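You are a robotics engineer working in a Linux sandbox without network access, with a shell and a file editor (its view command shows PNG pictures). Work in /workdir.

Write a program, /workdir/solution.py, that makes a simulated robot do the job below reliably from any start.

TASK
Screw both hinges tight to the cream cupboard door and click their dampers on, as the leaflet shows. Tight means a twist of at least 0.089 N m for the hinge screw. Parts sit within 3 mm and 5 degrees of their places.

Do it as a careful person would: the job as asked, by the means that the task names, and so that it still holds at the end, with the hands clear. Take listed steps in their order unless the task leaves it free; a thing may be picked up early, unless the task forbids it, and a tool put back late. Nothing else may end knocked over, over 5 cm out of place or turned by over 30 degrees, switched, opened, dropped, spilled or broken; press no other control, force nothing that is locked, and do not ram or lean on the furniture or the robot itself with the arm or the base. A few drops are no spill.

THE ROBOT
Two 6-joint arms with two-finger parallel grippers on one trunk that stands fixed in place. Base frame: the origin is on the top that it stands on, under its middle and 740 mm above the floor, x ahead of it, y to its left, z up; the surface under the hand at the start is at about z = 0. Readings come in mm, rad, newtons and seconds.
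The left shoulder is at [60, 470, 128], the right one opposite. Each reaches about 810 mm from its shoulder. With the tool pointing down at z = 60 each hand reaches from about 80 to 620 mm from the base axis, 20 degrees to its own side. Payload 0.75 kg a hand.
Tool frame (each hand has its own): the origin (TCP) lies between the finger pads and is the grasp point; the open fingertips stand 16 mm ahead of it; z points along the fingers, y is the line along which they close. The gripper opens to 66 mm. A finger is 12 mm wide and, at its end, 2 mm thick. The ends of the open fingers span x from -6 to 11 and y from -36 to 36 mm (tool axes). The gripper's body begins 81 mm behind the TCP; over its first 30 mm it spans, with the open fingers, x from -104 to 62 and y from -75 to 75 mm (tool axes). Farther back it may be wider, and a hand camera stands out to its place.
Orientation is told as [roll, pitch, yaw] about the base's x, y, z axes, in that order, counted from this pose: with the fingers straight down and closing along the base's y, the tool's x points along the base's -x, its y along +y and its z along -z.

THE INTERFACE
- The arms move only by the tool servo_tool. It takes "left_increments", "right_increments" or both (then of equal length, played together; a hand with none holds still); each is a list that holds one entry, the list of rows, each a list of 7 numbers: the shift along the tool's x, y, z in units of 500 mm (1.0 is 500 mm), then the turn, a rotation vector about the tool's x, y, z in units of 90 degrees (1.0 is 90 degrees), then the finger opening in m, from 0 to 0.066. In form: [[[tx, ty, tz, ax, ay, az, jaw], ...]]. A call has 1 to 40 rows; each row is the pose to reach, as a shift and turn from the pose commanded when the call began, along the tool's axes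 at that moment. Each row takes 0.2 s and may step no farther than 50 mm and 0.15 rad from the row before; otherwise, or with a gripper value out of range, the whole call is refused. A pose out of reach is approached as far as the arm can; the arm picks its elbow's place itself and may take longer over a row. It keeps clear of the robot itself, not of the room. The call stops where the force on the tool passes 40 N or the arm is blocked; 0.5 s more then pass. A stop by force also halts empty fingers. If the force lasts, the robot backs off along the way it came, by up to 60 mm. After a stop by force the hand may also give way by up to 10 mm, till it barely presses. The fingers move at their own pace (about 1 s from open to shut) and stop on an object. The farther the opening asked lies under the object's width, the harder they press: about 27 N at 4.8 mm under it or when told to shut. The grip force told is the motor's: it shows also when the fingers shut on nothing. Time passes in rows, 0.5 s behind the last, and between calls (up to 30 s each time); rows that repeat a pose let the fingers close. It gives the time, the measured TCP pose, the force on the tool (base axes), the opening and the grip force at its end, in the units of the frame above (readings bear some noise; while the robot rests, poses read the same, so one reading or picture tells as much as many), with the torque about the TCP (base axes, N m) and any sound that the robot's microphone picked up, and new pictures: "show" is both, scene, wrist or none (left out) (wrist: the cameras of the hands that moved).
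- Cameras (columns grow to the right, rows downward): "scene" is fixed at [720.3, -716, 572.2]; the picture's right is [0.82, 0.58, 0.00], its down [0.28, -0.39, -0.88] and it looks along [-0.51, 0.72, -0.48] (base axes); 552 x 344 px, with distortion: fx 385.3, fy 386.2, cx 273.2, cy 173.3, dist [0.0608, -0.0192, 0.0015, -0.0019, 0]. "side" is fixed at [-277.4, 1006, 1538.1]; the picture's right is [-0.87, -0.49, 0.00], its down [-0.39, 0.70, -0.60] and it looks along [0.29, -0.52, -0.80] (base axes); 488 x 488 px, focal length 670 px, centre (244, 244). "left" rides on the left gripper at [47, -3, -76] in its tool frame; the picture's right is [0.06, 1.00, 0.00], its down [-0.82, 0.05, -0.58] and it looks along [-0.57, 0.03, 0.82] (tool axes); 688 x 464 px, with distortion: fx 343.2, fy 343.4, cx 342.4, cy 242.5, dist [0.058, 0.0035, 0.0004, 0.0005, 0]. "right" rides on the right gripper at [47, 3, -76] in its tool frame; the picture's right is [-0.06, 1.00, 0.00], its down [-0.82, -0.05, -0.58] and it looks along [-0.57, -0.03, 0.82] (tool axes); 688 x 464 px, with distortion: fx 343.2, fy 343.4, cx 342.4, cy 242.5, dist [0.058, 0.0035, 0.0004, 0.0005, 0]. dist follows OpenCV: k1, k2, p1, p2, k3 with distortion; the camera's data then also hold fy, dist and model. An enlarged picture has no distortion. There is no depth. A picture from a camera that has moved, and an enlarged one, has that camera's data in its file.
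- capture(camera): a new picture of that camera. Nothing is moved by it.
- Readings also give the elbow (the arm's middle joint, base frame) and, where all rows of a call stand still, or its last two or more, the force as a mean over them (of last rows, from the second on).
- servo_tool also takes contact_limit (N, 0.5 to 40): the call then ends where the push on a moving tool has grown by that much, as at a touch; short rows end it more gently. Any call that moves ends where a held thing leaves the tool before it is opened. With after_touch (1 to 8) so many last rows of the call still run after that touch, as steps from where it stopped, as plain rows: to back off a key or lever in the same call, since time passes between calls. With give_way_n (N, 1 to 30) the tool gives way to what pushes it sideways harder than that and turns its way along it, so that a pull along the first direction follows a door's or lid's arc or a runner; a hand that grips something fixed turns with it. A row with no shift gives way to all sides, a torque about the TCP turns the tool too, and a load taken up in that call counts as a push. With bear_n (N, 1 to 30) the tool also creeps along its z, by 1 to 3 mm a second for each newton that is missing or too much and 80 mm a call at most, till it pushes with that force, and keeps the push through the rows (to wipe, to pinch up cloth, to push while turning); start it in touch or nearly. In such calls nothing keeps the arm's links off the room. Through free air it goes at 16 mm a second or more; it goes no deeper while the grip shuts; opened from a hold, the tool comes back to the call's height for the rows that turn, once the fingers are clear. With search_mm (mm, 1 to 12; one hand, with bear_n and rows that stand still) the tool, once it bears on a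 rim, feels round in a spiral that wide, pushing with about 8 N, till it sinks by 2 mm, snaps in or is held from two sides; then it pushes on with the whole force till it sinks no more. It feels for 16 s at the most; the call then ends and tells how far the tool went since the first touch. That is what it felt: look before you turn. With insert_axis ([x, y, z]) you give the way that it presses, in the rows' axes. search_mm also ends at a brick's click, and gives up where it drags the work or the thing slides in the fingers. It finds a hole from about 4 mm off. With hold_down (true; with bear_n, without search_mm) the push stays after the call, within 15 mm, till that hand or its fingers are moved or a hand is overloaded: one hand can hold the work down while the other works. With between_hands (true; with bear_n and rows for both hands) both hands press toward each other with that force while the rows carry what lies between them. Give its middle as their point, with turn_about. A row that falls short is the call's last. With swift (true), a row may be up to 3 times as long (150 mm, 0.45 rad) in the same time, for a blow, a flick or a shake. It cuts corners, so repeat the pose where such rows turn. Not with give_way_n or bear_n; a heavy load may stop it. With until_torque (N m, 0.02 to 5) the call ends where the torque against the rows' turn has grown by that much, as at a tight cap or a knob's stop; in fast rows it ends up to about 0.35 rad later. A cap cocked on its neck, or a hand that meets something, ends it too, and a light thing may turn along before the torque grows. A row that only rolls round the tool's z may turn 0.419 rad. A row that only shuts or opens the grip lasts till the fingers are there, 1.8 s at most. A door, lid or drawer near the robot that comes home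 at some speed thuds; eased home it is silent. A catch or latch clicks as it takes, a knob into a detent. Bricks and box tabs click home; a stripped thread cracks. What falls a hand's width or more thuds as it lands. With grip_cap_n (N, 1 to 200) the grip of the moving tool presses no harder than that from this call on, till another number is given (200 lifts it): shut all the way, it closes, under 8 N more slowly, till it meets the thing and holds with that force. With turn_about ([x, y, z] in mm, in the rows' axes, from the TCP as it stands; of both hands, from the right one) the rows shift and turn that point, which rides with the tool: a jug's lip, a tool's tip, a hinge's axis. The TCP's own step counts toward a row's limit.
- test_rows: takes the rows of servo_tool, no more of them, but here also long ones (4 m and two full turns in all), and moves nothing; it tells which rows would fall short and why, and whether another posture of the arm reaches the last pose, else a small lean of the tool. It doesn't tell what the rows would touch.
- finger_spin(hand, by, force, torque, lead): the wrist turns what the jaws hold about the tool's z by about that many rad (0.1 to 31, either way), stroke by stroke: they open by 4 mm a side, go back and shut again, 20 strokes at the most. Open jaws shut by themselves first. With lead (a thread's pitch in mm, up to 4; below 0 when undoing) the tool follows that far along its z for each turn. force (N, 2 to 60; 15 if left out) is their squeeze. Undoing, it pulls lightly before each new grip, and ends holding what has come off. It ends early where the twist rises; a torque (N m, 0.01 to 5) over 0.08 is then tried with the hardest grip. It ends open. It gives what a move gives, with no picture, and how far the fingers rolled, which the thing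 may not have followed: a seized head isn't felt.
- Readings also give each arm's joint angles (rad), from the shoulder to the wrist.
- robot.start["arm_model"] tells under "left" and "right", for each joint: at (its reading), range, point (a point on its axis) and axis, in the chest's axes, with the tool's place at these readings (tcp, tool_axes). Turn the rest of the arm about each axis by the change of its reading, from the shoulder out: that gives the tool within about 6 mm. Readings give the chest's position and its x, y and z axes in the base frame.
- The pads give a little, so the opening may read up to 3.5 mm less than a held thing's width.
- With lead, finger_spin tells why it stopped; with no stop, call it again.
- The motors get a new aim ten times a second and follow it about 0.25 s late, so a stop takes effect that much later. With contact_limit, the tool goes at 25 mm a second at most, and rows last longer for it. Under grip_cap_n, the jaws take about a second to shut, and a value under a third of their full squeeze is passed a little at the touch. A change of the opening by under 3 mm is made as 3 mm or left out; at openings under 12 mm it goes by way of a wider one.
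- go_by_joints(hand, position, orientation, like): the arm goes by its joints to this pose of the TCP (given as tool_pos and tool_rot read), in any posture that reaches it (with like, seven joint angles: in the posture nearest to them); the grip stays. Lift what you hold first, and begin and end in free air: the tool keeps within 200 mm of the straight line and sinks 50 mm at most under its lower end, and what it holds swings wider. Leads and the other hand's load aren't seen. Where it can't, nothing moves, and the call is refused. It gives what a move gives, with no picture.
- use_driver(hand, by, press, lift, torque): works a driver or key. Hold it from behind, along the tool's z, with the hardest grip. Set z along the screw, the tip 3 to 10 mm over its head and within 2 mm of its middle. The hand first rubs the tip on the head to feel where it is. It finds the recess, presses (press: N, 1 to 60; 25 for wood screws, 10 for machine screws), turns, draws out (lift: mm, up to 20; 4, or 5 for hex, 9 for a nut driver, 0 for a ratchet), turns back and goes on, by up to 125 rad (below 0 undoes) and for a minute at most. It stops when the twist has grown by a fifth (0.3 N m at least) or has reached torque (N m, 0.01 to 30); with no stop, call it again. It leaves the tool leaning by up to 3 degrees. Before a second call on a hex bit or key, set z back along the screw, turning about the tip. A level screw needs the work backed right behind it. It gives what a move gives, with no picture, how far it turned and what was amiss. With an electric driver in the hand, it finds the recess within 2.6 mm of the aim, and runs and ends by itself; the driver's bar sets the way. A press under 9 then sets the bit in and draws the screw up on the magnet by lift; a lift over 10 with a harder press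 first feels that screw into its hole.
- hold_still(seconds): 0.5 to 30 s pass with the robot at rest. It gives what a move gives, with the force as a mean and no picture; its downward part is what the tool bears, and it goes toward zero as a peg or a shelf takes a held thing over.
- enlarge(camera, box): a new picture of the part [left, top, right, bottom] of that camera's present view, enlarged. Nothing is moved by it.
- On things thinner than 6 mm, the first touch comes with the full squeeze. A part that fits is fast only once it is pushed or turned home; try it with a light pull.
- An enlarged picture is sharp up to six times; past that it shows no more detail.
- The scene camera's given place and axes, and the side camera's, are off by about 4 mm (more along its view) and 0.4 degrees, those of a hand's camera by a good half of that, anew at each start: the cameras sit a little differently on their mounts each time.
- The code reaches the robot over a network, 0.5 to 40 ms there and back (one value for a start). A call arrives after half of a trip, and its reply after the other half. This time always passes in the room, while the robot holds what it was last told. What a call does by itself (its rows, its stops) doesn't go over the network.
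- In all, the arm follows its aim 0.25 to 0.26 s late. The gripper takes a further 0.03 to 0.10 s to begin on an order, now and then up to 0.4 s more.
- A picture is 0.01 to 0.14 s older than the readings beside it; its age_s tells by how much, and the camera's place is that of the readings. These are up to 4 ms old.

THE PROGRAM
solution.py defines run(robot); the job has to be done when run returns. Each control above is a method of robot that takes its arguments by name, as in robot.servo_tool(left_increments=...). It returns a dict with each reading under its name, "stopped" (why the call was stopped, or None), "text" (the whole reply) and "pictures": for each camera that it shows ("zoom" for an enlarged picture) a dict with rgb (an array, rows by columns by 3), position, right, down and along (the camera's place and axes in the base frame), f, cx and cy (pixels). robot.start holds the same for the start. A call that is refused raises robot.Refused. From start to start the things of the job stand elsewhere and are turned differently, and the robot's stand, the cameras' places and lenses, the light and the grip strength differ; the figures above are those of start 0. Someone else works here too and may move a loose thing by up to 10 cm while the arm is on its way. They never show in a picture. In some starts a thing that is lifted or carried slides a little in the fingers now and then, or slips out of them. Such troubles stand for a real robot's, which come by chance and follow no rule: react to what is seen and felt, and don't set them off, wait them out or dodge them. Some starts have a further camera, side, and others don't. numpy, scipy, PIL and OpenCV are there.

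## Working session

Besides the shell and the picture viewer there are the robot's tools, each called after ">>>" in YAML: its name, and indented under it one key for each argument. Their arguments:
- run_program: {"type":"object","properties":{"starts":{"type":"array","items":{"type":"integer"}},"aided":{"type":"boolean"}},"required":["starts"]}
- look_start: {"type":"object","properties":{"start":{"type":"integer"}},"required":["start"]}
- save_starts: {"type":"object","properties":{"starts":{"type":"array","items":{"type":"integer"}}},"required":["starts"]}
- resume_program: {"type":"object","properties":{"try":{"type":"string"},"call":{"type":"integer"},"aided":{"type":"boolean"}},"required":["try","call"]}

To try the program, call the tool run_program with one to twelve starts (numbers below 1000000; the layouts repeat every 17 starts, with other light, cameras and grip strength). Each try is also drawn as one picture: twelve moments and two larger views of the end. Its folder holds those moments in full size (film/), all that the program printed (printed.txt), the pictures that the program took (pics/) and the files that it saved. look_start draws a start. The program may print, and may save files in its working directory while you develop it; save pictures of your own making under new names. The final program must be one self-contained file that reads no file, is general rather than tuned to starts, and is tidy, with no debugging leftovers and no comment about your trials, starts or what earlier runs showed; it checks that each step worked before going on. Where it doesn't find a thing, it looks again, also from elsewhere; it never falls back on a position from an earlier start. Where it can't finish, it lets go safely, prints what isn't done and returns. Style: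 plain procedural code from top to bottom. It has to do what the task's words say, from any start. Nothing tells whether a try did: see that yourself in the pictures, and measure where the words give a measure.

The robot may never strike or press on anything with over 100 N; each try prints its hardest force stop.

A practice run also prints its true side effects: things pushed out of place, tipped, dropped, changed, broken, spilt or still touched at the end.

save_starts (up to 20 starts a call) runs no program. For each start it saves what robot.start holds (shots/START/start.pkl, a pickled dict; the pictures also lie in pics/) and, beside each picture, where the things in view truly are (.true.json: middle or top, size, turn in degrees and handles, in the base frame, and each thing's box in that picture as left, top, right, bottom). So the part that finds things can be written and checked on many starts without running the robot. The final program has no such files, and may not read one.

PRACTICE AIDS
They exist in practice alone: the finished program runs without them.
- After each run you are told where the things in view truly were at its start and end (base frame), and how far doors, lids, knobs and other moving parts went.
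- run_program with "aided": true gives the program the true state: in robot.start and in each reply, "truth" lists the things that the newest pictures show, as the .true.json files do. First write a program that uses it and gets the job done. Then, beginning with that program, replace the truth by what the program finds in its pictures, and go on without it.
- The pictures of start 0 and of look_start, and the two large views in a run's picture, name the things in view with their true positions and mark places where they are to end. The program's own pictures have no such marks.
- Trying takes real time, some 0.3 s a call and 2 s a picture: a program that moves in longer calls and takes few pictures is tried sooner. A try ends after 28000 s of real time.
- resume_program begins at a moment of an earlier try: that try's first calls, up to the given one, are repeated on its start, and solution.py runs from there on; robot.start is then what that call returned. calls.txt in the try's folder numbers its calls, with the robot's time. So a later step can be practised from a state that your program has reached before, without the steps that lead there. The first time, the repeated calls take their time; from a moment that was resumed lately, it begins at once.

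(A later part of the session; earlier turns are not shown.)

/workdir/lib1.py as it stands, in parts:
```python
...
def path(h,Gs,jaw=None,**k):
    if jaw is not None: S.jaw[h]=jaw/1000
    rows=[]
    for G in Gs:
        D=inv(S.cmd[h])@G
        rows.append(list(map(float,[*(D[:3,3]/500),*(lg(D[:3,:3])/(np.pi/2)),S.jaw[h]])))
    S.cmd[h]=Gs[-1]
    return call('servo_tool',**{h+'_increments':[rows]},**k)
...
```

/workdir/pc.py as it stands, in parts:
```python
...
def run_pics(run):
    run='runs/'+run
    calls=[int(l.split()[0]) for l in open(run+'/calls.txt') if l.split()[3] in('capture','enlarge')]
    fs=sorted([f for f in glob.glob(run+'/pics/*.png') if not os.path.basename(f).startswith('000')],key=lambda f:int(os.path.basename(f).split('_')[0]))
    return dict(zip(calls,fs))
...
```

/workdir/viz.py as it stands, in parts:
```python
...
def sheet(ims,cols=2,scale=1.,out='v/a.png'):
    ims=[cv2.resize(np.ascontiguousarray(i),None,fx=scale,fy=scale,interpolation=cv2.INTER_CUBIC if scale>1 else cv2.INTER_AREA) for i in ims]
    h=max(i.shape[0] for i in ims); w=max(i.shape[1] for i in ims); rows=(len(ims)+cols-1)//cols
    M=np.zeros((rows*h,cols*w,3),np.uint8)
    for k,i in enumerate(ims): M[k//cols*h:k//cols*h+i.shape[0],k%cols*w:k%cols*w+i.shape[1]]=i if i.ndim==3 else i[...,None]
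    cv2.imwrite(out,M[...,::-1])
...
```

```bash
cd /workdir && ls runs/071_start600 && ls runs/071_start600/pics | wc -l && grep -n -E "use_driver" runs/071_start600/calls.txt | cut -c1-330; cat src/i_driver.py
```

```text
calls.txt
film
film.png
pics
printed.txt
solution.py
584
# ---------------------------------------------------------------- the electric driver

DRIVER = kind_of_part(
    name='driver', boxes=[(-21, 21, -21, 21, -34, 76), (-30, 30, -14, 14, -58, -34), (-3, 3, -3, 3, -144, -58)],
    size=220, rests=[pose([0, 0, 21], about_y(np.pi / 2))], width=41.7, opening=66, weight=3.3,
    nose=DRIVER_TIP, turns=np.arange(-20, 21) * 0.08, lead_in=7, accuracy=0.7)
DRIVER_GRIP = pose(rotation=attitude(0, -np.pi / 2))
SEATED = 9.8        # how far a screw goes in from where it stands


def find_handle(robot, arm, frame):
    """The pose of the standing driver near a frame, as the camera under the level hand sees it, or None."""
    frames = [frame @ pose([ahead, 0, 0]) for ahead in (0, -6, 6)]
    return match(green_only(look(robot, arm)), handle_model, frames, 14, 1.2, [4, 4, 0.5, 0.003, 0.003, 0.05])


def bend_wrist(robot, job, arm, bent):
    """Parks the arm with its wrist bent down (1) or up (-1)."""
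    return park(robot, job, arm) and (arm['bent'] == bent or swing(robot, arm, [PARKED[bent]]))


def reachable_turn(arm, frame):
    """The standing driver's pose, turned as little as it takes for the level hand to lift it."""
    for angle in (0, 0.15, -0.15, 0.3, -0.3):
        turned = frame @ pose(rotation=about_z(angle))
        tools = [shifted(turned @ DRIVER_GRIP, UP * height) for height in (0, 60, 120)]
        if all(within_range(joints_for(arm, tool), 0.08) for tool in tools):
            return turned
    return frame


def take_driver(robot, job, arm):
    """Comes down over the standing driver with the hand level, grips its handle and draws it out of the tool block."""
    if not (park(robot, job, arm['other']) and bend_wrist(robot, job, arm, 1) and locate_driver(robot, job)
            and bend_wrist(robot, job, arm, -1)):
        return False
    frame = reachable_turn(arm, job['driver'])
    above = shifted(frame @ DRIVER_GRIP, UP * 95)
    if not travel(robot, job, arm, joints_for(arm, above)):
        return False
    seen = find_handle(robot, arm, job['driver']) if slide(robot, arm, shifted(above, -UP * 40), 8) else None
    if seen is not None:
        job['driver'], frame = (pose([*seen[:2, 3], STANDING], other[:3, :3]) for other in (job['driver'], frame))
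        if all(slide(robot, arm, shifted(frame @ DRIVER_GRIP, UP * height), 8) for height in (50, 0)):
            set_jaw(robot, arm, 0)
    arm['load'], arm['held'], arm['weight'] = DRIVER, inverse(DRIVER_GRIP), DRIVER['weight']
    if holding(arm):
        job['home'] = frame
        rise(robot, arm, 100, 6)
    if not holding(arm):
        let_go(robot, arm, above[2, 3] - tool_now(arm)[2, 3])
        return False
    map_tool_block(job, BLOCK_TOP + 2)
    return True


def find_bit(picture, frames):
    """The pose of the bit near one of the frames, or None. Finds the driver's shaft first, and then where that ends."""
    shaft = match(picture, shaft_model, frames, 18, 0.45, [2, 2, 2, 0.04, 0.04, 0.04])
    if shaft is None:
        return None
    ends = [shaft @ pose(UP * shift) for shift in np.arange(-35, 25, 0.5)]
    here, beyond = (np.array([score for score, _ in search(picture, model, ends, 0, 0.4, False)])
                    for model in (point_model, beyond_point_model))
    if max(here - beyond) < 0.42:
        return None
    end = ends[np.argmax(here - beyond)]
    return fit_edges(picture, bit_model, end, np.repeat([1, 0.02], 3), [0.8, 0.5, 0.3], np.eye(3))[0]


def sight_bit(robot, arm, model, landmark, radius):
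    """The other hand's line of sight to the bit's tip, taken against a landmark: two points in tool axes, or None."""
    watcher, frame = arm['other'], load_now(arm)
    picture = zoom(robot, watcher, (landmark[:3, 3] + apply(frame, DRIVER_TIP + UP * 10)) / 2, 50)
    if not register(picture, watcher, model, landmark, radius, 0.4):
        return None
    pitches = np.arange(-4, 5) * 0.075
    bit = find_bit(picture, [frame @ pose(rotation=about_y(pitch)) @ pose(DRIVER_TIP) for pitch in pitches])
    return None if bit is None else apply(inverse(tool_now(arm)), [picture['pose'][:3, 3], bit[:3, 3]])


def crossing(line, other, least_angle):
    """Where two lines, each given by two points, meet; None if they miss each other or run too much alike."""
    ways = np.array([direction(line[1] - line[0]), direction(other[1] - other[0])])
    lengths = np.linalg.lstsq(ways.T * [1, -1], other[1] - line[1], rcond=None)[0]
    ends = np.array([line[1], other[1]]) + lengths[:, None] * ways
    return ends.mean(0) if norm(ends[0] - ends[1]) < 1.6 and norm(np.cross(*ways)) > least_angle else None


def locate_bit(robot, job, arm, model, landmark, radius):
    """Has the other hand look at the bit and a landmark from two sides, and notes how the driver sits in the grip."""
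    watcher, target, sights, lines = arm['other'], landmark[:3, 3] + UP * 4, [], []
    ready_to_look(watcher)
    posts = watch_posts(job, watcher, target, (170, 330), (0.7, 1.2))
    if len(posts) < 20:
        posts += watch_posts(job, watcher, target, (330, 560), (0.7, 1.25))
    for least_angle in np.linspace(0.62, 0.35, 7):
        if not posts:
            break
        others = np.array(sights or [sight for _, sight in posts])
        q, sight = min(posts, key=lambda post: 0.01 * effort(watcher, post[0]) + 0.3 * abs(post[1][2])
                       - norm(np.cross(others, post[1]), axis=1).mean())
        posts = [post for post in posts if norm(post[1] - sight) > 0.1]
        ready_to_look(watcher)
        line = sight_bit(robot, arm, model, landmark, radius) if travel(robot, job, watcher, q) else None
        if line is None:
            continue
        for tip in (crossing(line, earlier, least_angle) for earlier in lines):
            if tip is not None and abs(norm(tip) - norm(DRIVER_TIP)) < 20:
                arm['held'] = aligned(tip, -tip, arm['held']) @ pose(-DRIVER_TIP)
                return True
        sights, lines = sights + [sight], lines + [line]
    return False


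def aim_bit(robot, job, arm, place, model, landmark, radius):
    """Holds the driver a little over a place and measures its bit there. False if either can't be done."""
    over = shifted(place, UP * 20)
    for _ in range(3):
        if not (holding(arm) and travel(robot, job, arm, joints_for(arm, over @ inverse(arm['held'])))):
            return False
        before = nose_miss(arm, over) - tool_now(arm)[:3, 3]
        if not locate_bit(robot, job, arm, model, landmark, radius):
            return False
        if norm(nose_miss(arm, over) - tool_now(arm)[:3, 3] - before) < 8:
            break
    return True


def feed(robot, arm, place):
    """Follows the screw straight down with an even push, which sets the driver going. True when its clutch clicks."""
    arm['heard'], force = '', 8.0
    tool, point = place @ inverse(arm['held']), apply(arm['held'], DRIVER_TIP)
    for _ in range(24):
        height = nose_miss(arm, place)[2]
        q = joints_for(arm, shifted(tool, UP * (height - 2)))
        way = np.sign(joints_for(arm, shifted(tool, UP * (height - 12))) - q)
        moved = play(robot, arm, [q + lag(arm, q, way) + strain(arm, q, -UP * force, point)] * 5)
        miss = nose_miss(arm, place)
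        force += 2 * (height - miss[2] < 0.4)
        if 'click' in arm['heard'] or not moved or norm(miss[:2]) > 3.5 or miss[2] < -SEATED - 7 or force > 16:
            break
    return 'click' in arm['heard']


def draw_out(robot, arm, place):
    """Turns the driver back a little, as the twist that is left jams its bit, and lifts it off the screw."""
    for _ in range(3):
        relax(robot, arm)
        slide(robot, arm, swivelled(load_now(arm), DRIVER_TIP, about_z(0.05)) @ inverse(arm['held']))
        height = nose_miss(arm, place)[2]
        rise(robot, arm, 12, 4)
        if nose_miss(arm, place)[2] > height + 6:
            break
    rise(robot, arm, 22 - nose_miss(arm, place)[2], 6)


def drive_screw(robot, job, arm, slot):
    """Drives the screw that stands at a slot. True if it goes down all the way and the clutch clicks."""
    on_head = pose(apply(slot, UP * HEAD_HEIGHT) - DRIVER_TIP)
    for attempt in range(3):
        cost, place = best_place(job, arm, DRIVER, inverse(arm['held']), on_head)
        park(robot, job, arm['other'])
        if cost == np.inf or not aim_bit(robot, job, arm, place, head_model, slot, 12 if attempt else 6):
            continue
        plunge = line_up(robot, arm, place, 3)
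        clicked = bool(plunge) and play(robot, arm, plunge) and feed(robot, arm, place)
        depth = -nose_miss(arm, place)[2]
        draw_out(robot, arm, place)
        if clicked and (attempt or depth > SEATED):
            job['tall'][disc(slot[:3, 3], 11)] = slot[2, 3] + HEAD_HEIGHT - SEATED
            update_heights(job)
            return True
    return False


def return_driver(robot, job, arm):
    """Stands the driver in the tool block again. True if it is seen to stand there, free of the hand."""
    home = job['home']
    hole = pose([*home[:2, 3], BLOCK_TOP])
    over = pose(apply(hole, -DRIVER_TIP), home[:3, :3])
    for _ in range(8):
        park(robot, job, arm['other'])
        plunge = aim_bit(robot, job, arm, over, block_hole_model, hole, 8) and line_up(robot, arm, over, 8)
        if not plunge:
            continue
        if play(robot, arm, plunge) and nose_miss(arm, over)[2] < -4:
            slide(robot, arm, shifted(home, -UP * 2) @ inverse(arm['held']), 4)
            if nose_miss(arm, over)[2] < -45:
                break
        relax(robot, arm)
        rise(robot, arm, 20 - nose_miss(arm, over)[2], 5)
    else:
        return False
    let_go(robot, arm, 55)
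    standing = find_handle(robot, arm, home)
    rise(robot, arm, 50, 8)
    map_tool_block(job, 230)
    bend_wrist(robot, job, arm, 1)
    return standing is not None


def put_aside(robot, job, arm):
    """Lays the driver on a free spot of the bench."""
    grip = inverse(arm['held'])
    if holding(arm) and bend_wrist(robot, job, arm, 1):
        spot = relay_way(job, DRIVER, load_now(arm), [(0, arm, grip)], None, DRIVER['rests'][0])[3]
        if spot is None or not travel(robot, job, arm, joints_for(arm, shifted(spot, UP * 25) @ grip)):
            return
        slide(robot, arm, shifted(spot, -UP * 3) @ grip, 6)
        job['tall'] = np.maximum(job['tall'], 60 * footprint(apply(spot, DRIVER['hull']), 6))
        update_heights(job)
    let_go(robot, arm)


def drive_screws(robot, job, slots):
    """Fetches the driver, drives the screws that stand at these slots and puts it back. Gives the slots not done."""
    arm = job['arms']['right']
    if not any(take_driver(robot, job, arm) for _ in range(4)):
        return slots
    left = [slot for slot in slots if not drive_screw(robot, job, arm, slot)]
    if return_driver(robot, job, arm):
        job['home'] = None
    elif arm['load']:
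        put_aside(robot, job, arm)
    return left
```

View /workdir/runs/071_start600/film.png

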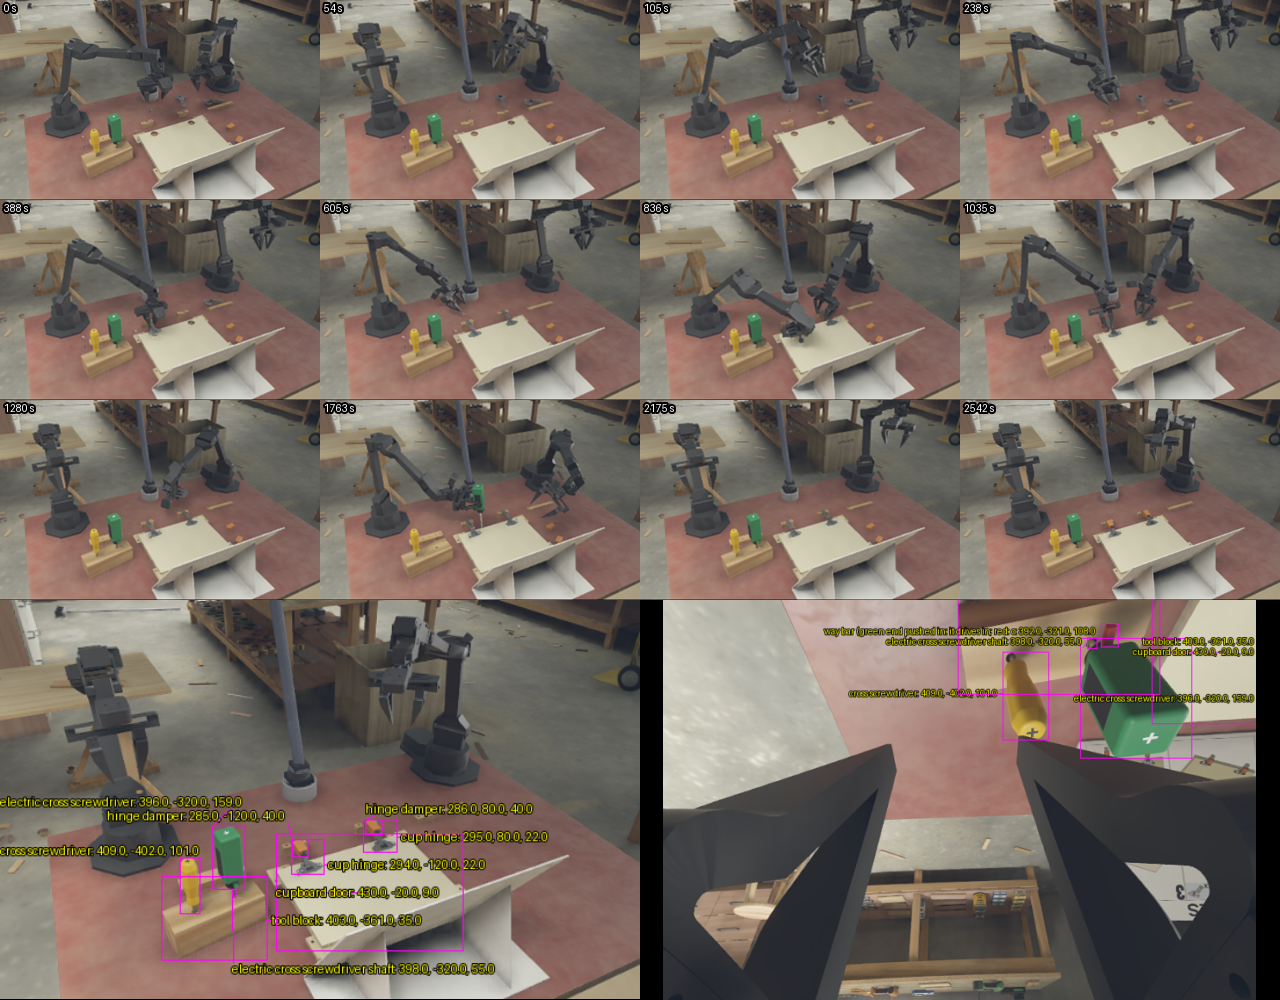

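```bash
cd /workdir && cat pc.py; head -5 runs/071_start600/calls.txt | cut -c1-200; ls runs/071_start600/pics | sed -n '1,6p'; ls runs/071_start600/pics | grep png | tr '\n' ' ' | sed 's/\.png//g' | cut -c1-4000
```

```text
import json,glob,os,sys,numpy as np,cv2
from viz import sheet
def run_pics(run):
    run='runs/'+run
    calls=[int(l.split()[0]) for l in open(run+'/calls.txt') if l.split()[3] in('capture','enlarge')]
    fs=sorted([f for f in glob.glob(run+'/pics/*.png') if not os.path.basename(f).startswith('000')],key=lambda f:int(os.path.basename(f).split('_')[0]))
    return dict(zip(calls,fs))
if __name__=='__main__':
    P=run_pics(sys.argv[1]); a,b=int(sys.argv[2]),int(sys.argv[3]); ims=[]
    for c,f in P.items():
        if a<=c<=b and (len(sys.argv)<6 or sys.argv[5] in f):
            im=cv2.resize(cv2.imread(f)[...,::-1].copy(),(688,464)); cv2.putText(im,str(c),(10,50),0,1.6,(255,255,0),3); ims.append(im)
            print(c,np.round(json.load(open(f[:-3]+'json'))['position']).astype(int),end='; ')
    cols=int(sys.argv[4]); sheet(ims,cols,min(2.1/cols,1))
1 1.6 s servo_tool
2 2.3 s go_by_joints
3 5.1 s servo_tool
4 6.6 s servo_tool
5 7.4 s go_by_joints
000_left.json
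000_left.png
000_right.json
000_right.png
000_scene.json
000_scene.png
000_left 000_right 000_scene 000_side 010_left 014_right 018_left 021_left 024_left 026_left 031_left 033_left 037_right 040_right 043_right 049_right 052_right 057_right 063_left 065_left 067_left 071_left 074_left 076_left 080_right 082_right 084_right 087_right 091_right 093_right 096_right 098_right 1000_left 1002_left 1004_left 1007_right 1009_right 100_right 1012_right 1014_right 1016_zoom 1018_zoom 1020_zoom 1022_zoom 1024_zoom 1026_zoom 1028_zoom 1030_zoom 1033_zoom 1035_zoom 1038_zoom 1040_zoom 1043_zoom 1046_zoom 104_right 1053_zoom 1055_zoom 1062_zoom 1069_zoom 1072_zoom 1075_zoom 107_right 1085_zoom 1087_zoom 1094_zoom 1098_zoom 1101_zoom 110_right 113_right 117_right 119_right 122_right 125_right 128_left 131_left 134_left 136_left 140_left 142_left 145_left 149_left 151_left 153_zoom 155_zoom 162_zoom 167_zoom 175_zoom 183_zoom 185_zoom 190_zoom 193_zoom 197_zoom 200_zoom 207_zoom 213_zoom 217_zoom 219_zoom 226_zoom 230_zoom 236_zoom 243_zoom 247_zoom 251_zoom 254_zoom 257_left 261_right 264_zoom 267_zoom 276_zoom 278_zoom 287_zoom 294_zoom 297_zoom 306_zoom 307_zoom 314_zoom 315_zoom 323_zoom 324_zoom 326_zoom 331_zoom 334_zoom 336_zoom 342_zoom 345_zoom 351_zoom 357_zoom 360_zoom 370_zoom 371_zoom 374_zoom 375_zoom 382_zoom 383_zoom 389_zoom 390_zoom 395_zoom 405_zoom 406_zoom 411_zoom 418_zoom 419_zoom 421_zoom 427_zoom 430_zoom 433_left 436_right 438_right 440_zoom 442_zoom 451_zoom 453_zoom 459_zoom 468_zoom 471_zoom 476_zoom 477_zoom 480_zoom 481_zoom 490_zoom 491_zoom 496_zoom 507_zoom 508_zoom 514_zoom 515_zoom 520_zoom 521_zoom 523_zoom 528_zoom 533_zoom 537_zoom 540_zoom 546_zoom 548_zoom 556_zoom 562_zoom 564_zoom 570_zoom 571_zoom 575_zoom 580_zoom 581_zoom 592_zoom 593_zoom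 597_zoom 601_zoom 608_zoom 615_zoom 618_zoom 627_zoom 628_zoom 633_zoom 634_zoom 636_zoom 641_zoom 644_zoom 649_zoom 651_zoom 654_zoom 657_zoom 659_zoom 662_zoom 665_left 667_left 669_left 672_left 675_left 677_left 680_right 682_right 684_right 686_right 690_zoom 693_zoom 695_zoom 698_zoom 701_zoom 703_zoom 705_zoom 708_zoom 712_left 714_left 717_left 720_left 722_left 725_right 727_right 729_right 731_right 735_zoom 738_zoom 740_zoom 742_zoom 746_zoom 748_zoom 750_zoom 752_zoom 754_zoom 756_zoom 760_zoom 762_zoom 766_right 771_right 780_zoom 782_zoom 785_zoom 805_zoom 807_zoom 809_zoom 812_zoom 815_zoom 818_zoom 841_zoom 844_zoom 872_zoom 875_zoom 898_zoom 900_zoom 902_zoom 905_zoom 907_zoom 910_zoom 917_right 923_zoom 926_zoom 930_zoom 934_zoom 936_zoom 938_zoom 942_zoom 945_zoom 949_left 952_left 954_left 956_left 958_left 962_left 965_right 967_right 969_right 972_right 974_zoom 977_zoom 980_zoom 983_zoom 985_zoom 987_zoom 989_zoom 991_zoom 996_left 998_left 
```

```bash
cd /workdir && python3 - <<'E'
from pc import *
P=run_pics('071_start600')
print(' '.join(f"{c}:{os.path.basename(f).split('_')[1][0]}" for c,f in P.items() if c>500))
E
```

```text
506:z 508:z 514:z 515:z 519:z 524:z 525:z 535:z 536:z 540:z 544:z 551:z 557:z 560:z 569:z 570:z 575:z 576:z 578:z 583:z 586:z 590:z 592:z 595:z 598:z 600:z 603:z 606:l 608:l 610:l 612:l 615:l 617:l 620:r 622:r 624:r 626:r 630:z 633:z 635:z 638:z 640:z 642:z 644:z 647:z 651:l 653:l 656:l 659:l 661:l 664:r 666:r 668:r 670:r 673:z 676:z 678:z 680:z 684:z 686:z 688:z 690:z 692:z 694:z 698:z 700:z 703:r 708:r 717:z 719:z 722:z 741:z 743:z 745:z 748:z 751:z 754:z 777:z 780:z 807:z 810:z 832:z 834:z 836:z 839:z 841:z 844:z 851:r 857:z 860:z 863:z 867:z 869:z 871:z 875:z 878:z 882:l 885:l 887:l 889:l 891:l 894:l 897:r 899:r 901:r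 904:r 906:z 909:z 912:z 915:z 917:z 919:z 921:z 923:z 927:l 929:l 931:l 933:l 935:l 938:r 940:r 943:r 945:r 947:z 949:z 951:z 953:z 955:z 957:z 959:z 961:z 964:z 966:z 969:z 971:z 974:z 977:z 983:z 985:z 992:z 999:z 1002:z 1005:z 1015:z 1017:z 1024:z 1028:z 1031:z
```

```bash
cd /workdir && python3 pc.py 071_start600 505 604 6 >/dev/null; cp v/a.png v/b.png; python3 pc.py 071_start600 715 880 6 > /dev/null
```

```text
(no output)
```

View /workdir/v/b.png

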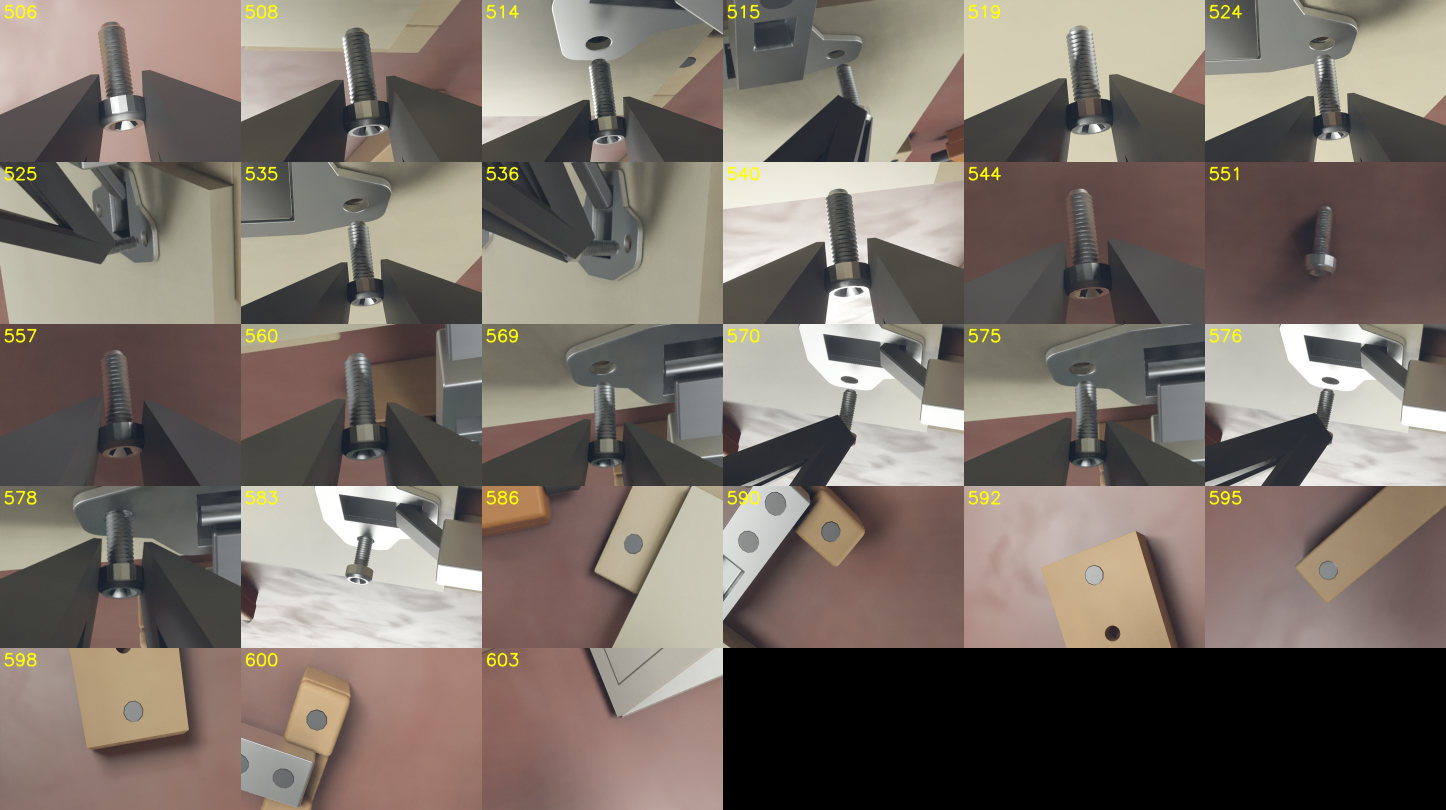

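View /workdir/v/a.png

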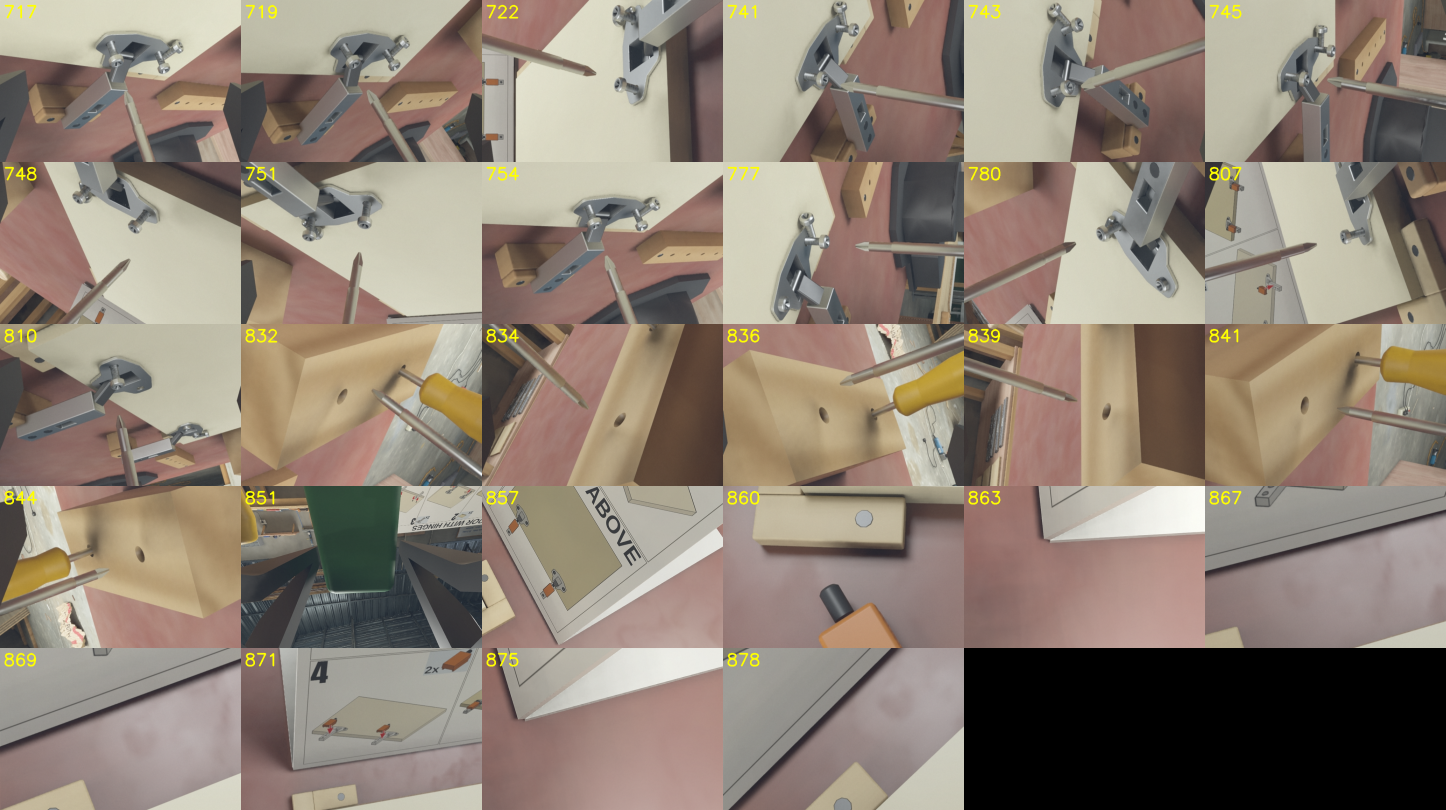

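```bash
cd /workdir && python3 - <<'E'
from pc import *
P=run_pics('071_start600')
ims=[]
for c in (717,745,754,777,780,810):
    im=cv2.resize(cv2.imread(P[c])[...,::-1].copy(),(688,464)); cv2.putText(im,str(c),(10,50),0,1.6,(255,255,0),3); ims.append(im)
sheet(ims,3,0.75)
E
cp v/a.png v/b.png; python3 pc.py 071_start600 235 505 8 > /dev/null
```

```text
(no output)
```

View /workdir/v/b.png

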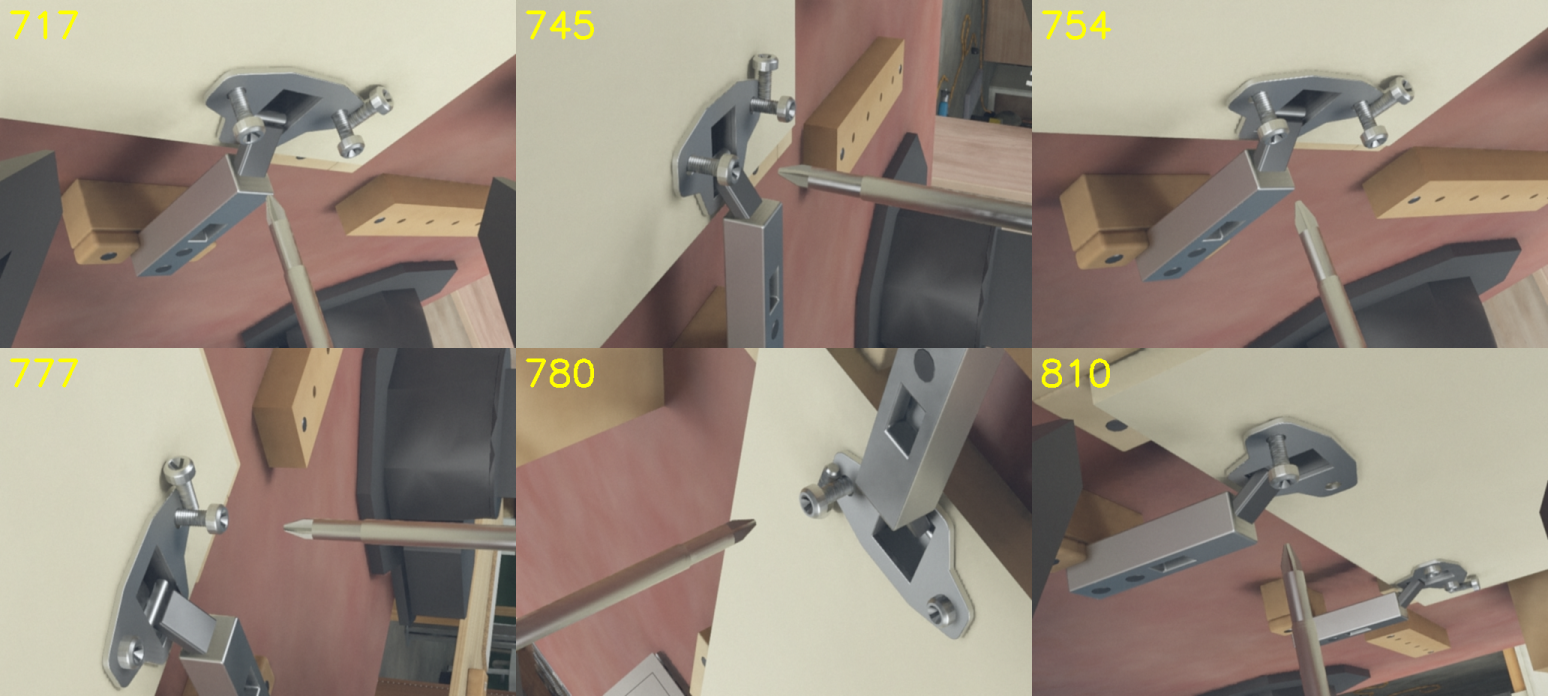

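View /workdir/v/a.png

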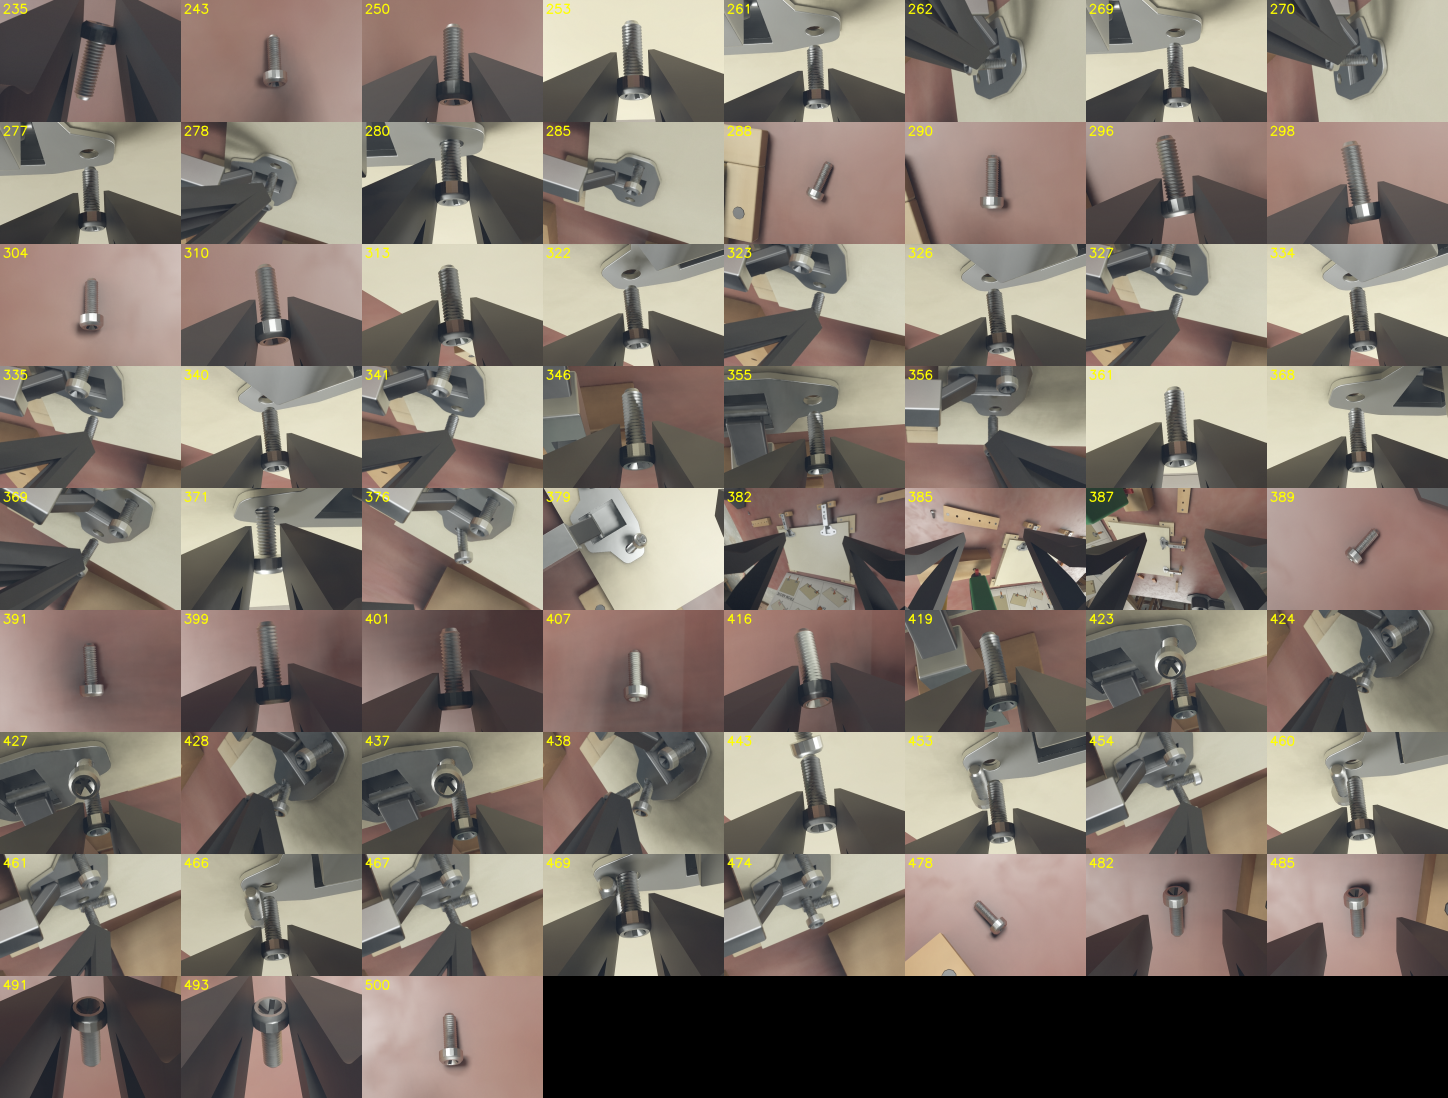

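```bash
cd /workdir && python3 - <<'E'
from pc import *
P=run_pics('071_start600')
ims=[]
for c in (368,369,371,376,379,423,424,280,578):
    im=cv2.resize(cv2.imread(P[c])[...,::-1].copy(),(688,464)); cv2.putText(im,str(c),(10,50),0,1.6,(255,255,0),3); ims.append(im)
sheet(ims,3,0.75)
E
sed -n '360,380p' runs/071_start600/calls.txt; cat src/d_parts.py
```

```text
360 857.3 s servo_tool
361 857.3 s enlarge
362 862.3 s servo_tool
363 864.5 s servo_tool
364 867.0 s servo_tool
365 869.6 s servo_tool
366 872.1 s servo_tool
367 874.7 s servo_tool
368 874.7 s enlarge
369 874.7 s enlarge
370 876.7 s servo_tool
371 876.7 s enlarge
372 877.6 s servo_tool
373 878.8 s servo_tool
374 880.4 s servo_tool
375 882.3 s servo_tool
376 882.3 s enlarge
377 886.9 s servo_tool
378 893.9 s servo_tool
379 894.0 s enlarge
380 902.7 s servo_tool
# ---------------------------------------------------------------- the shapes of the parts

HINGE_ARM_TOP = 16.0
SOCKET = -49.7
DAMPER_TOP = 17.1
SCREW_LENGTH = 15.0
HEAD_HEIGHT = 4.0
THREAD_PITCH = 0.8
BLOCK_TOP = 70.0
DRIVER_TIP = np.array([0, 0, -144.0])       # from where its handle is gripped
STANDING = 150.0        # the height of that point while the driver stands in the tool block


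def flat_edges(parts):
    points, normals = (np.vstack(column) for column in zip(*parts))
    return points, normals, np.cross(normals, UP)


def hinge_edges():
    """The edges of a hinge's upper faces. Its origin is on the flange over the cup; its arm runs along -x."""
    half = [(19.4, 11.7), (14, 28.5), (12.5, 31), (10, 32), (1.5, 32), (-1, 30.7), (-2.2, 28.3), (-5.8, 19),
            (-15.6, 14.2), (-17.3, 12.5)]
    flange = outline([(x, -y) for x, y in half[::-1]] + half, 0, 3.0)
    pocket = outline(rectangle(-13.2, 12.2, -9.5, 9.5), 0, 3.0)
    parts = [(points[points[:, 0] > limit], normals[points[:, 0] > limit])
             for (points, normals), limit in ((flange, -17), (pocket, -6))]
    parts += [outline(rectangle(-88.3, -20.3, -8.4, 8.4), HINGE_ARM_TOP, 3.0),
              outline(rectangle(SOCKET - 7.2, SOCKET + 7.2, -4.5, 4.5), HINGE_ARM_TOP, 3.0)]
    parts += [ring(place, 3.05, 14) for place in SCREW_PLACES]
    parts += [ring([x, 0, HINGE_ARM_TOP], 3.4, 14) for x in (-66, -81)]
    return flat_edges(parts)


HINGE_EDGES = hinge_edges()


def hinge_model(eye):
    """The edges of the hinge that its own arm does not hide from an eye in its frame."""
    points = HINGE_EDGES[0]
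    seen = np.ones(len(points), bool)
    for height in (2.0, 9.0, HINGE_ARM_TOP):
        passing = points + (eye - points) * (height / max(eye[2], 30.0))
        seen &= (points[:, 2] > 1) | (passing[:, 0] > -17) | (abs(passing[:, 1]) > 9.5)
    return [column[seen] for column in HINGE_EDGES]


def silhouette(solids, eye, spacing):
    """The outline, as an eye sees it, of convex solids that are each given by their corner points."""
    view = (solids[0].mean(0) - eye) / norm(solids[0].mean(0) - eye)
    right = np.cross(view, np.eye(3)[abs(view).argmin()])
    axes = np.array([right, np.cross(view, right)]) / norm(right)

    def flat(points):
        return ((points - eye) @ axes.T / ((points - eye) @ view)[:, None] * 1000).astype(np.float32)

    hulls = [solid[cv2.convexHull(flat(solid), returnPoints=False).ravel()] for solid in solids]
    edges = []
    for hull in hulls:
        sides = np.roll(hull, -1, 0) - hull
        ends = np.cumsum(norm(sides, axis=1))
        marks = np.arange(spacing / 2, ends[-1], spacing)
        side = np.searchsorted(ends, marks)
        tangents = sides[side] / norm(sides[side], axis=1)[:, None]
        points = hull[side] + sides[side] - tangents * (ends[side] - marks)[:, None]
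        others = [flat(other) for other in hulls if other is not hull]
        clear = [all(cv2.pointPolygonTest(other, tuple(point.tolist()), True) < -1 for other in others)
                 for point in flat(points)]
        edges.append(np.c_[points, np.cross(tangents, view), tangents][clear])
    return np.hsplit(np.vstack(edges), 3)


def turned_solid(profile):
    return np.vstack([ring([0, 0, z], radius, 16)[0] for z, radius in profile])


def box_solid(x, y, z0, z1, rounding=0.0):
    """The corner points of a box with rounded edges that stands round the z axis."""
    ball = grid(*[[-1, 0, 1]] * 3)
    ball = ball[norm(ball, axis=1) > 0]
    corners = grid([rounding - x, x - rounding], [rounding - y, y - rounding], [z0 + rounding, z1 - rounding])
    return (corners[:, None] + rounding * ball / norm(ball, axis=1)[:, None]).reshape(-1, 3)


HEAD_SOLID = turned_solid([(0, 4.5), (2.7, 4.5), (3.6, 4.0), (HEAD_HEIGHT, 3.2)])
SCREW_SOLIDS = [HEAD_SOLID, turned_solid([(0, 2.35), (1.5 - SCREW_LENGTH, 2.35), (-SCREW_LENGTH, 1.65)])]
DAMPER_SOLIDS = [box_solid(21, 11.4, 7, DAMPER_TOP, 1.6), box_solid(18, 11.4, 0, 9, 0.3),
                 turned_solid([(19, 4), (33, 4), (34, 3)]) @ about_y(np.pi / 2).T + [0, 0, 12.3]]
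BIT_SOLIDS = [turned_solid([(0, 0.9), (6.5, 2.9), (23.5, 2.9)]), turned_solid([(23.5, 3.4), (60, 3.4)])]
HANDLE_SOLID = box_solid(21, 21, -34, 76, 6)


def screw_model(eye):
    """A screw's outline. Its origin is under its head, and its tip points along -z."""
    return silhouette(SCREW_SOLIDS, eye, 0.7)


def started_model(eye):
    """What shows of a screw that stands in its hole."""
    edges = screw_model(eye)
    return [column[edges[0][:, 2] > -8] for column in edges]


def shank_model(eye):
    """What shows of a screw below the fingers that hold it."""
    edges = screw_model(eye)
    return [column[edges[0][:, 2] < -3] for column in edges]


def screw_hole_model(_eye):
    """The rim of a screw's hole in the flange of a hinge."""
    return flat_edges([ring([0, 0, 0], 3.2, 36)])


def block_hole_model(_eye):
    """The rim of the driver's hole in the tool block."""
    return flat_edges([ring([0, 0, 0], 5.7, 40)])


def head_model(eye):
    return silhouette([HEAD_SOLID], eye, 0.5)


def damper_model(eye):
    """A damper's outline. Its origin is under the middle of its body, and its plunger points along x."""
    return silhouette(DAMPER_SOLIDS, eye, 1.5)


def handle_model(eye):
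    """The outline of the electric driver's handle, about the point where it is gripped; z runs up its shaft."""
    edges = silhouette([HANDLE_SOLID], eye, 2.5)
    return [column[edges[0][:, 2] > -26] for column in edges]


def bit_model(eye, length=26):
    """The outline of the driver's bit. Its origin is at its point."""
    edges = silhouette(BIT_SOLIDS, eye, 0.7)
    return [column[edges[0][:, 2] < length] for column in edges]


def point_model(eye):
    return bit_model(eye, 12)


def shaft_model(eye, middle=32, reach=24):
    """The two sides of the driver's shaft, along a stretch of it."""
    edges = silhouette([turned_solid([(middle - 2 * reach, 3.1), (middle + 2 * reach, 3.1)])], eye, 0.8)
    return [column[abs(edges[0][:, 2] - middle) < reach] for column in edges]


def beyond_point_model(eye):
    """Where the sides of the shaft would show if it went on past its point."""
    return shaft_model(eye, -3, 6)


# ---------------------------------------------------------------- fitting shapes to pictures


def contrast(picture, sigma):
    """The picture's colours on a logarithmic scale with hue stressed, and its roughness if it has one."""
    red, green, blue = np.log(blurred(picture['rgb'], sigma) + 12).transpose(2, 0, 1)
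    colours = np.dstack([green, 2.5 * (red - green), 1.5 * (green - blue)])
    return np.dstack([0.25 * colours, blurred(picture['rough'], sigma)]) if 'rough' in picture else colours


def roughened(picture, place):
    """Adds a map of what is not smooth in the picture. A thread at this place shows whole in it, however it shines."""
    scale, image = picture['f'] / norm(place - picture['pose'][:3, 3]), contrast(picture, 1.0)
    slopes = sum(cv2.Sobel(image, cv2.CV_32F, *order, scale=0.125) ** 2 for order in ((1, 0), (0, 1)))
    slope = blurred(np.sqrt(slopes @ [1, 0.3, 0.3]), 0.08 * scale)
    rough = slope ** 4 / (slope ** 4 + max(3 * np.median(slope), 0.1 / scale) ** 4)
    brush = cv2.getStructuringElement(cv2.MORPH_ELLIPSE, (int(0.7 * scale) | 1,) * 2)
    return dict(picture, rough=cv2.erode(cv2.morphologyEx(rough, cv2.MORPH_CLOSE, brush), brush))


def green_only(picture):
    """The picture with all that is green in white, and all else in black."""
    red, green, blue = np.log(blurred(picture['rgb'], 0.8) + 8).transpose(2, 0, 1)
    greenness = np.clip(np.minimum(green - red - 0.12, 2 * (green - blue) + 0.05) / 0.25, 0, 1)
    return dict(picture, rgb=np.dstack([40 * np.exp(1.5 * greenness)] * 3))


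def edge_pixels(picture, model, frame):
    """The model's edge points in its own frame, their pixels and their normals in the picture."""
    local, normals, tangents = model(apply(inverse(frame), picture['pose'][:3, 3]))
    return (local, *edge_normals(picture, apply(frame, local), normals @ frame[:3, :3].T, tangents @ frame[:3, :3].T))


def fit_edges(picture, model, frame, spread, reaches, axes):
    """Moves a frame till its model's edges lie on those in the picture.

    spread tells how far the frame may be off along and about the given axes; reaches are in mm.
    Returns the frame and the share of the edges in view that were found.
    """
    image, change, share = contrast(picture, 1.0), np.zeros(6), 0.0

    def moved(values):
        return nudged(frame, ((values * spread).reshape(2, 3) @ axes.T).ravel())

    for reach in reaches:
        local, pixels, across = edge_pixels(picture, model, moved(change))
        scale = picture['f'] / np.mean((apply(moved(change), local) - picture['pose'][:3, 3]) @ picture['pose'][:3, 2])
        span = max(reach * scale, 2.0)
        offsets = np.linspace(-span, span, int(4 * span) + 1)
        line = pixels[:, None] + offsets[:, None] * across[:, None]
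        step = norm(sample(image, line + 1.2 * across[:, None]) - sample(image, line - 1.2 * across[:, None]), axis=-1)
        offset, strength = peaks(np.minimum(step, 0.15 + 0.3 * step) * (1 - 0.5 * (offsets / span) ** 2), offsets)
        visible = sample(picture['free'], line[:, [0, -1]]).min(1) > 0.9
        good = visible & (strength > 0.04) & (abs(offset) < 0.9 * span)
        if good.sum() < 12:
            return frame, 0.0
        seen = pixels + offset[:, None] * across

        def errors(values):
            return ((project(picture, apply(moved(values), local[good])) - seen[good]) * across[good]).sum(1) / scale

        def cost(values):
            miss = errors(values) / (reach / 4)
            return np.r_[np.sign(miss) * np.sqrt(np.log1p(miss ** 2)), values]

        change = least_squares(cost, change, max_nfev=10).x
        share = np.sum(abs(errors(change)) < 0.6 * span / scale) / visible.sum()
    return moved(change), share


def edge_maps(picture, shrink):
    """How clear an edge the shrunk picture has at each pixel, for eight directions of its normal."""
    image = contrast(picture, max(0.6, 0.6 * shrink))
    image = cv2.resize(image, None, fx=1 / shrink, fy=1 / shrink, interpolation=cv2.INTER_AREA)
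    free = cv2.resize(picture['free'].astype(np.float32), image.shape[1::-1], interpolation=cv2.INTER_AREA)
    dx, dy = (cv2.Sobel(image, cv2.CV_32F, *order, scale=0.125) for order in ((1, 0), (0, 1)))
    slopes = np.array([norm(dx * np.cos(a) + dy * np.sin(a), axis=-1) for a in np.arange(8) * np.pi / 8])
    clear = np.maximum(slopes - 1.5 * np.roll(slopes, 4, 0), 0)
    return clear / (clear + 0.03) * free


def search(picture, model, frames, radius, step, lying):
    """Slides each frame's model about the picture by up to radius mm. Gives a score and a frame for each.

    A frame that is lying keeps its height; any other keeps its distance from the camera.
    """
    eye, along = picture['pose'][:3, 3], picture['pose'][:3, 2]
    middle = model(apply(inverse(frames[0]), eye))[0].mean(0)
    scale = picture['f'] / max((apply(frames[0], middle) - eye) @ along, 30)
    shrink = max(1.0, step * scale)
    half = int(radius * scale / shrink) + 1
    maps = np.pad(edge_maps(picture, shrink), ((0, 0), (half, half), (half, half)))
    size, results = 2 * half + 1, []
    for frame in frames:
        local, pixels, across = edge_pixels(picture, model, frame)
        ways = np.round(np.arctan2(across[:, 1], across[:, 0]) * 8 / np.pi).astype(int) % 8
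        total = np.zeros((size, size), np.float32)
        for (x, y), way in zip(np.round((pixels + 0.5) / shrink - 0.5).astype(int), ways):
            if 0 <= y <= maps.shape[1] - size and 0 <= x <= maps.shape[2] - size:
                total += maps[way, y:y + size, x:x + size]
        offset = (np.array(np.unravel_index(total.argmax(), total.shape))[::-1] - half) * shrink
        centre = apply(frame, middle)
        pixel = project(picture, centre) + offset
        found = on_plane(picture, pixel, centre[2]) if lying else eye + rays(picture, pixel) * ((centre - eye) @ along)
        in_view = max(sample(picture['free'], pixels + offset).sum(), 0.6 * len(local))
        results.append((total.max() / in_view, shifted(frame, found[0] - centre)))
    return results


def best_fit(picture, model, frames, radius, step, spread, axes, lying):
    """How well the model fits the picture near one of the frames at best, and its pose there."""
    fits = []
    for _, frame in sorted(search(picture, model, frames, radius, step, lying), key=lambda result: -result[0])[:3]:
        frame, share = fit_edges(picture, model, frame, np.array(spread), step * np.array([3.0, 1.6, 0.9, 0.6]), axes)
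        fits.append((share * search(picture, model, [frame], 0, step, lying)[0][0], frame))
    return max(fits, key=lambda fit: fit[0])


def match(picture, model, frames, radius, step, spread, axes=np.eye(3), lying=False):
    """The pose near one of the frames at which the model shows in the picture, or None. step is its grain, in mm."""
    if picture is None:
        return None
    quality, frame = best_fit(picture, model, frames, radius, step, spread, axes, lying)
    return frame if quality > 0.36 else None


def register(picture, arm, model, frame, radius, step):
    """Shifts the arm's calibration and its picture till a thing that is known to be at this pose shows there."""
    found = match(picture, model, [frame], radius, step, [1, 1, 1, 0, 0, 0])
    if found is not None:
        sight, error = direction((frame - picture['pose'])[:3, 3]), (found - frame)[:3, 3]
        arm['base'] = shifted(arm['base'], sight * (error @ sight) - error)
        picture['pose'] = camera_now(arm)
    return found is not None


def placed_by_two_views(first, frame, second, again, length):
    """The pose of a rod that shows at a frame in one picture, moved along the lines of sight to fit a second one."""
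    eye, other_eye = first['pose'][:3, 3], second['pose'][:3, 3]
    across = np.cross(again[:3, 2], again[:3, 3] - other_eye)
    start, end = (eye + sight * (across @ (other_eye - eye)) / (across @ sight)
                  for sight in apply(frame, [[0, 0, 0], [0, 0, length]]) - eye)
    return aligned(start, (end - start) / length, frame)
```

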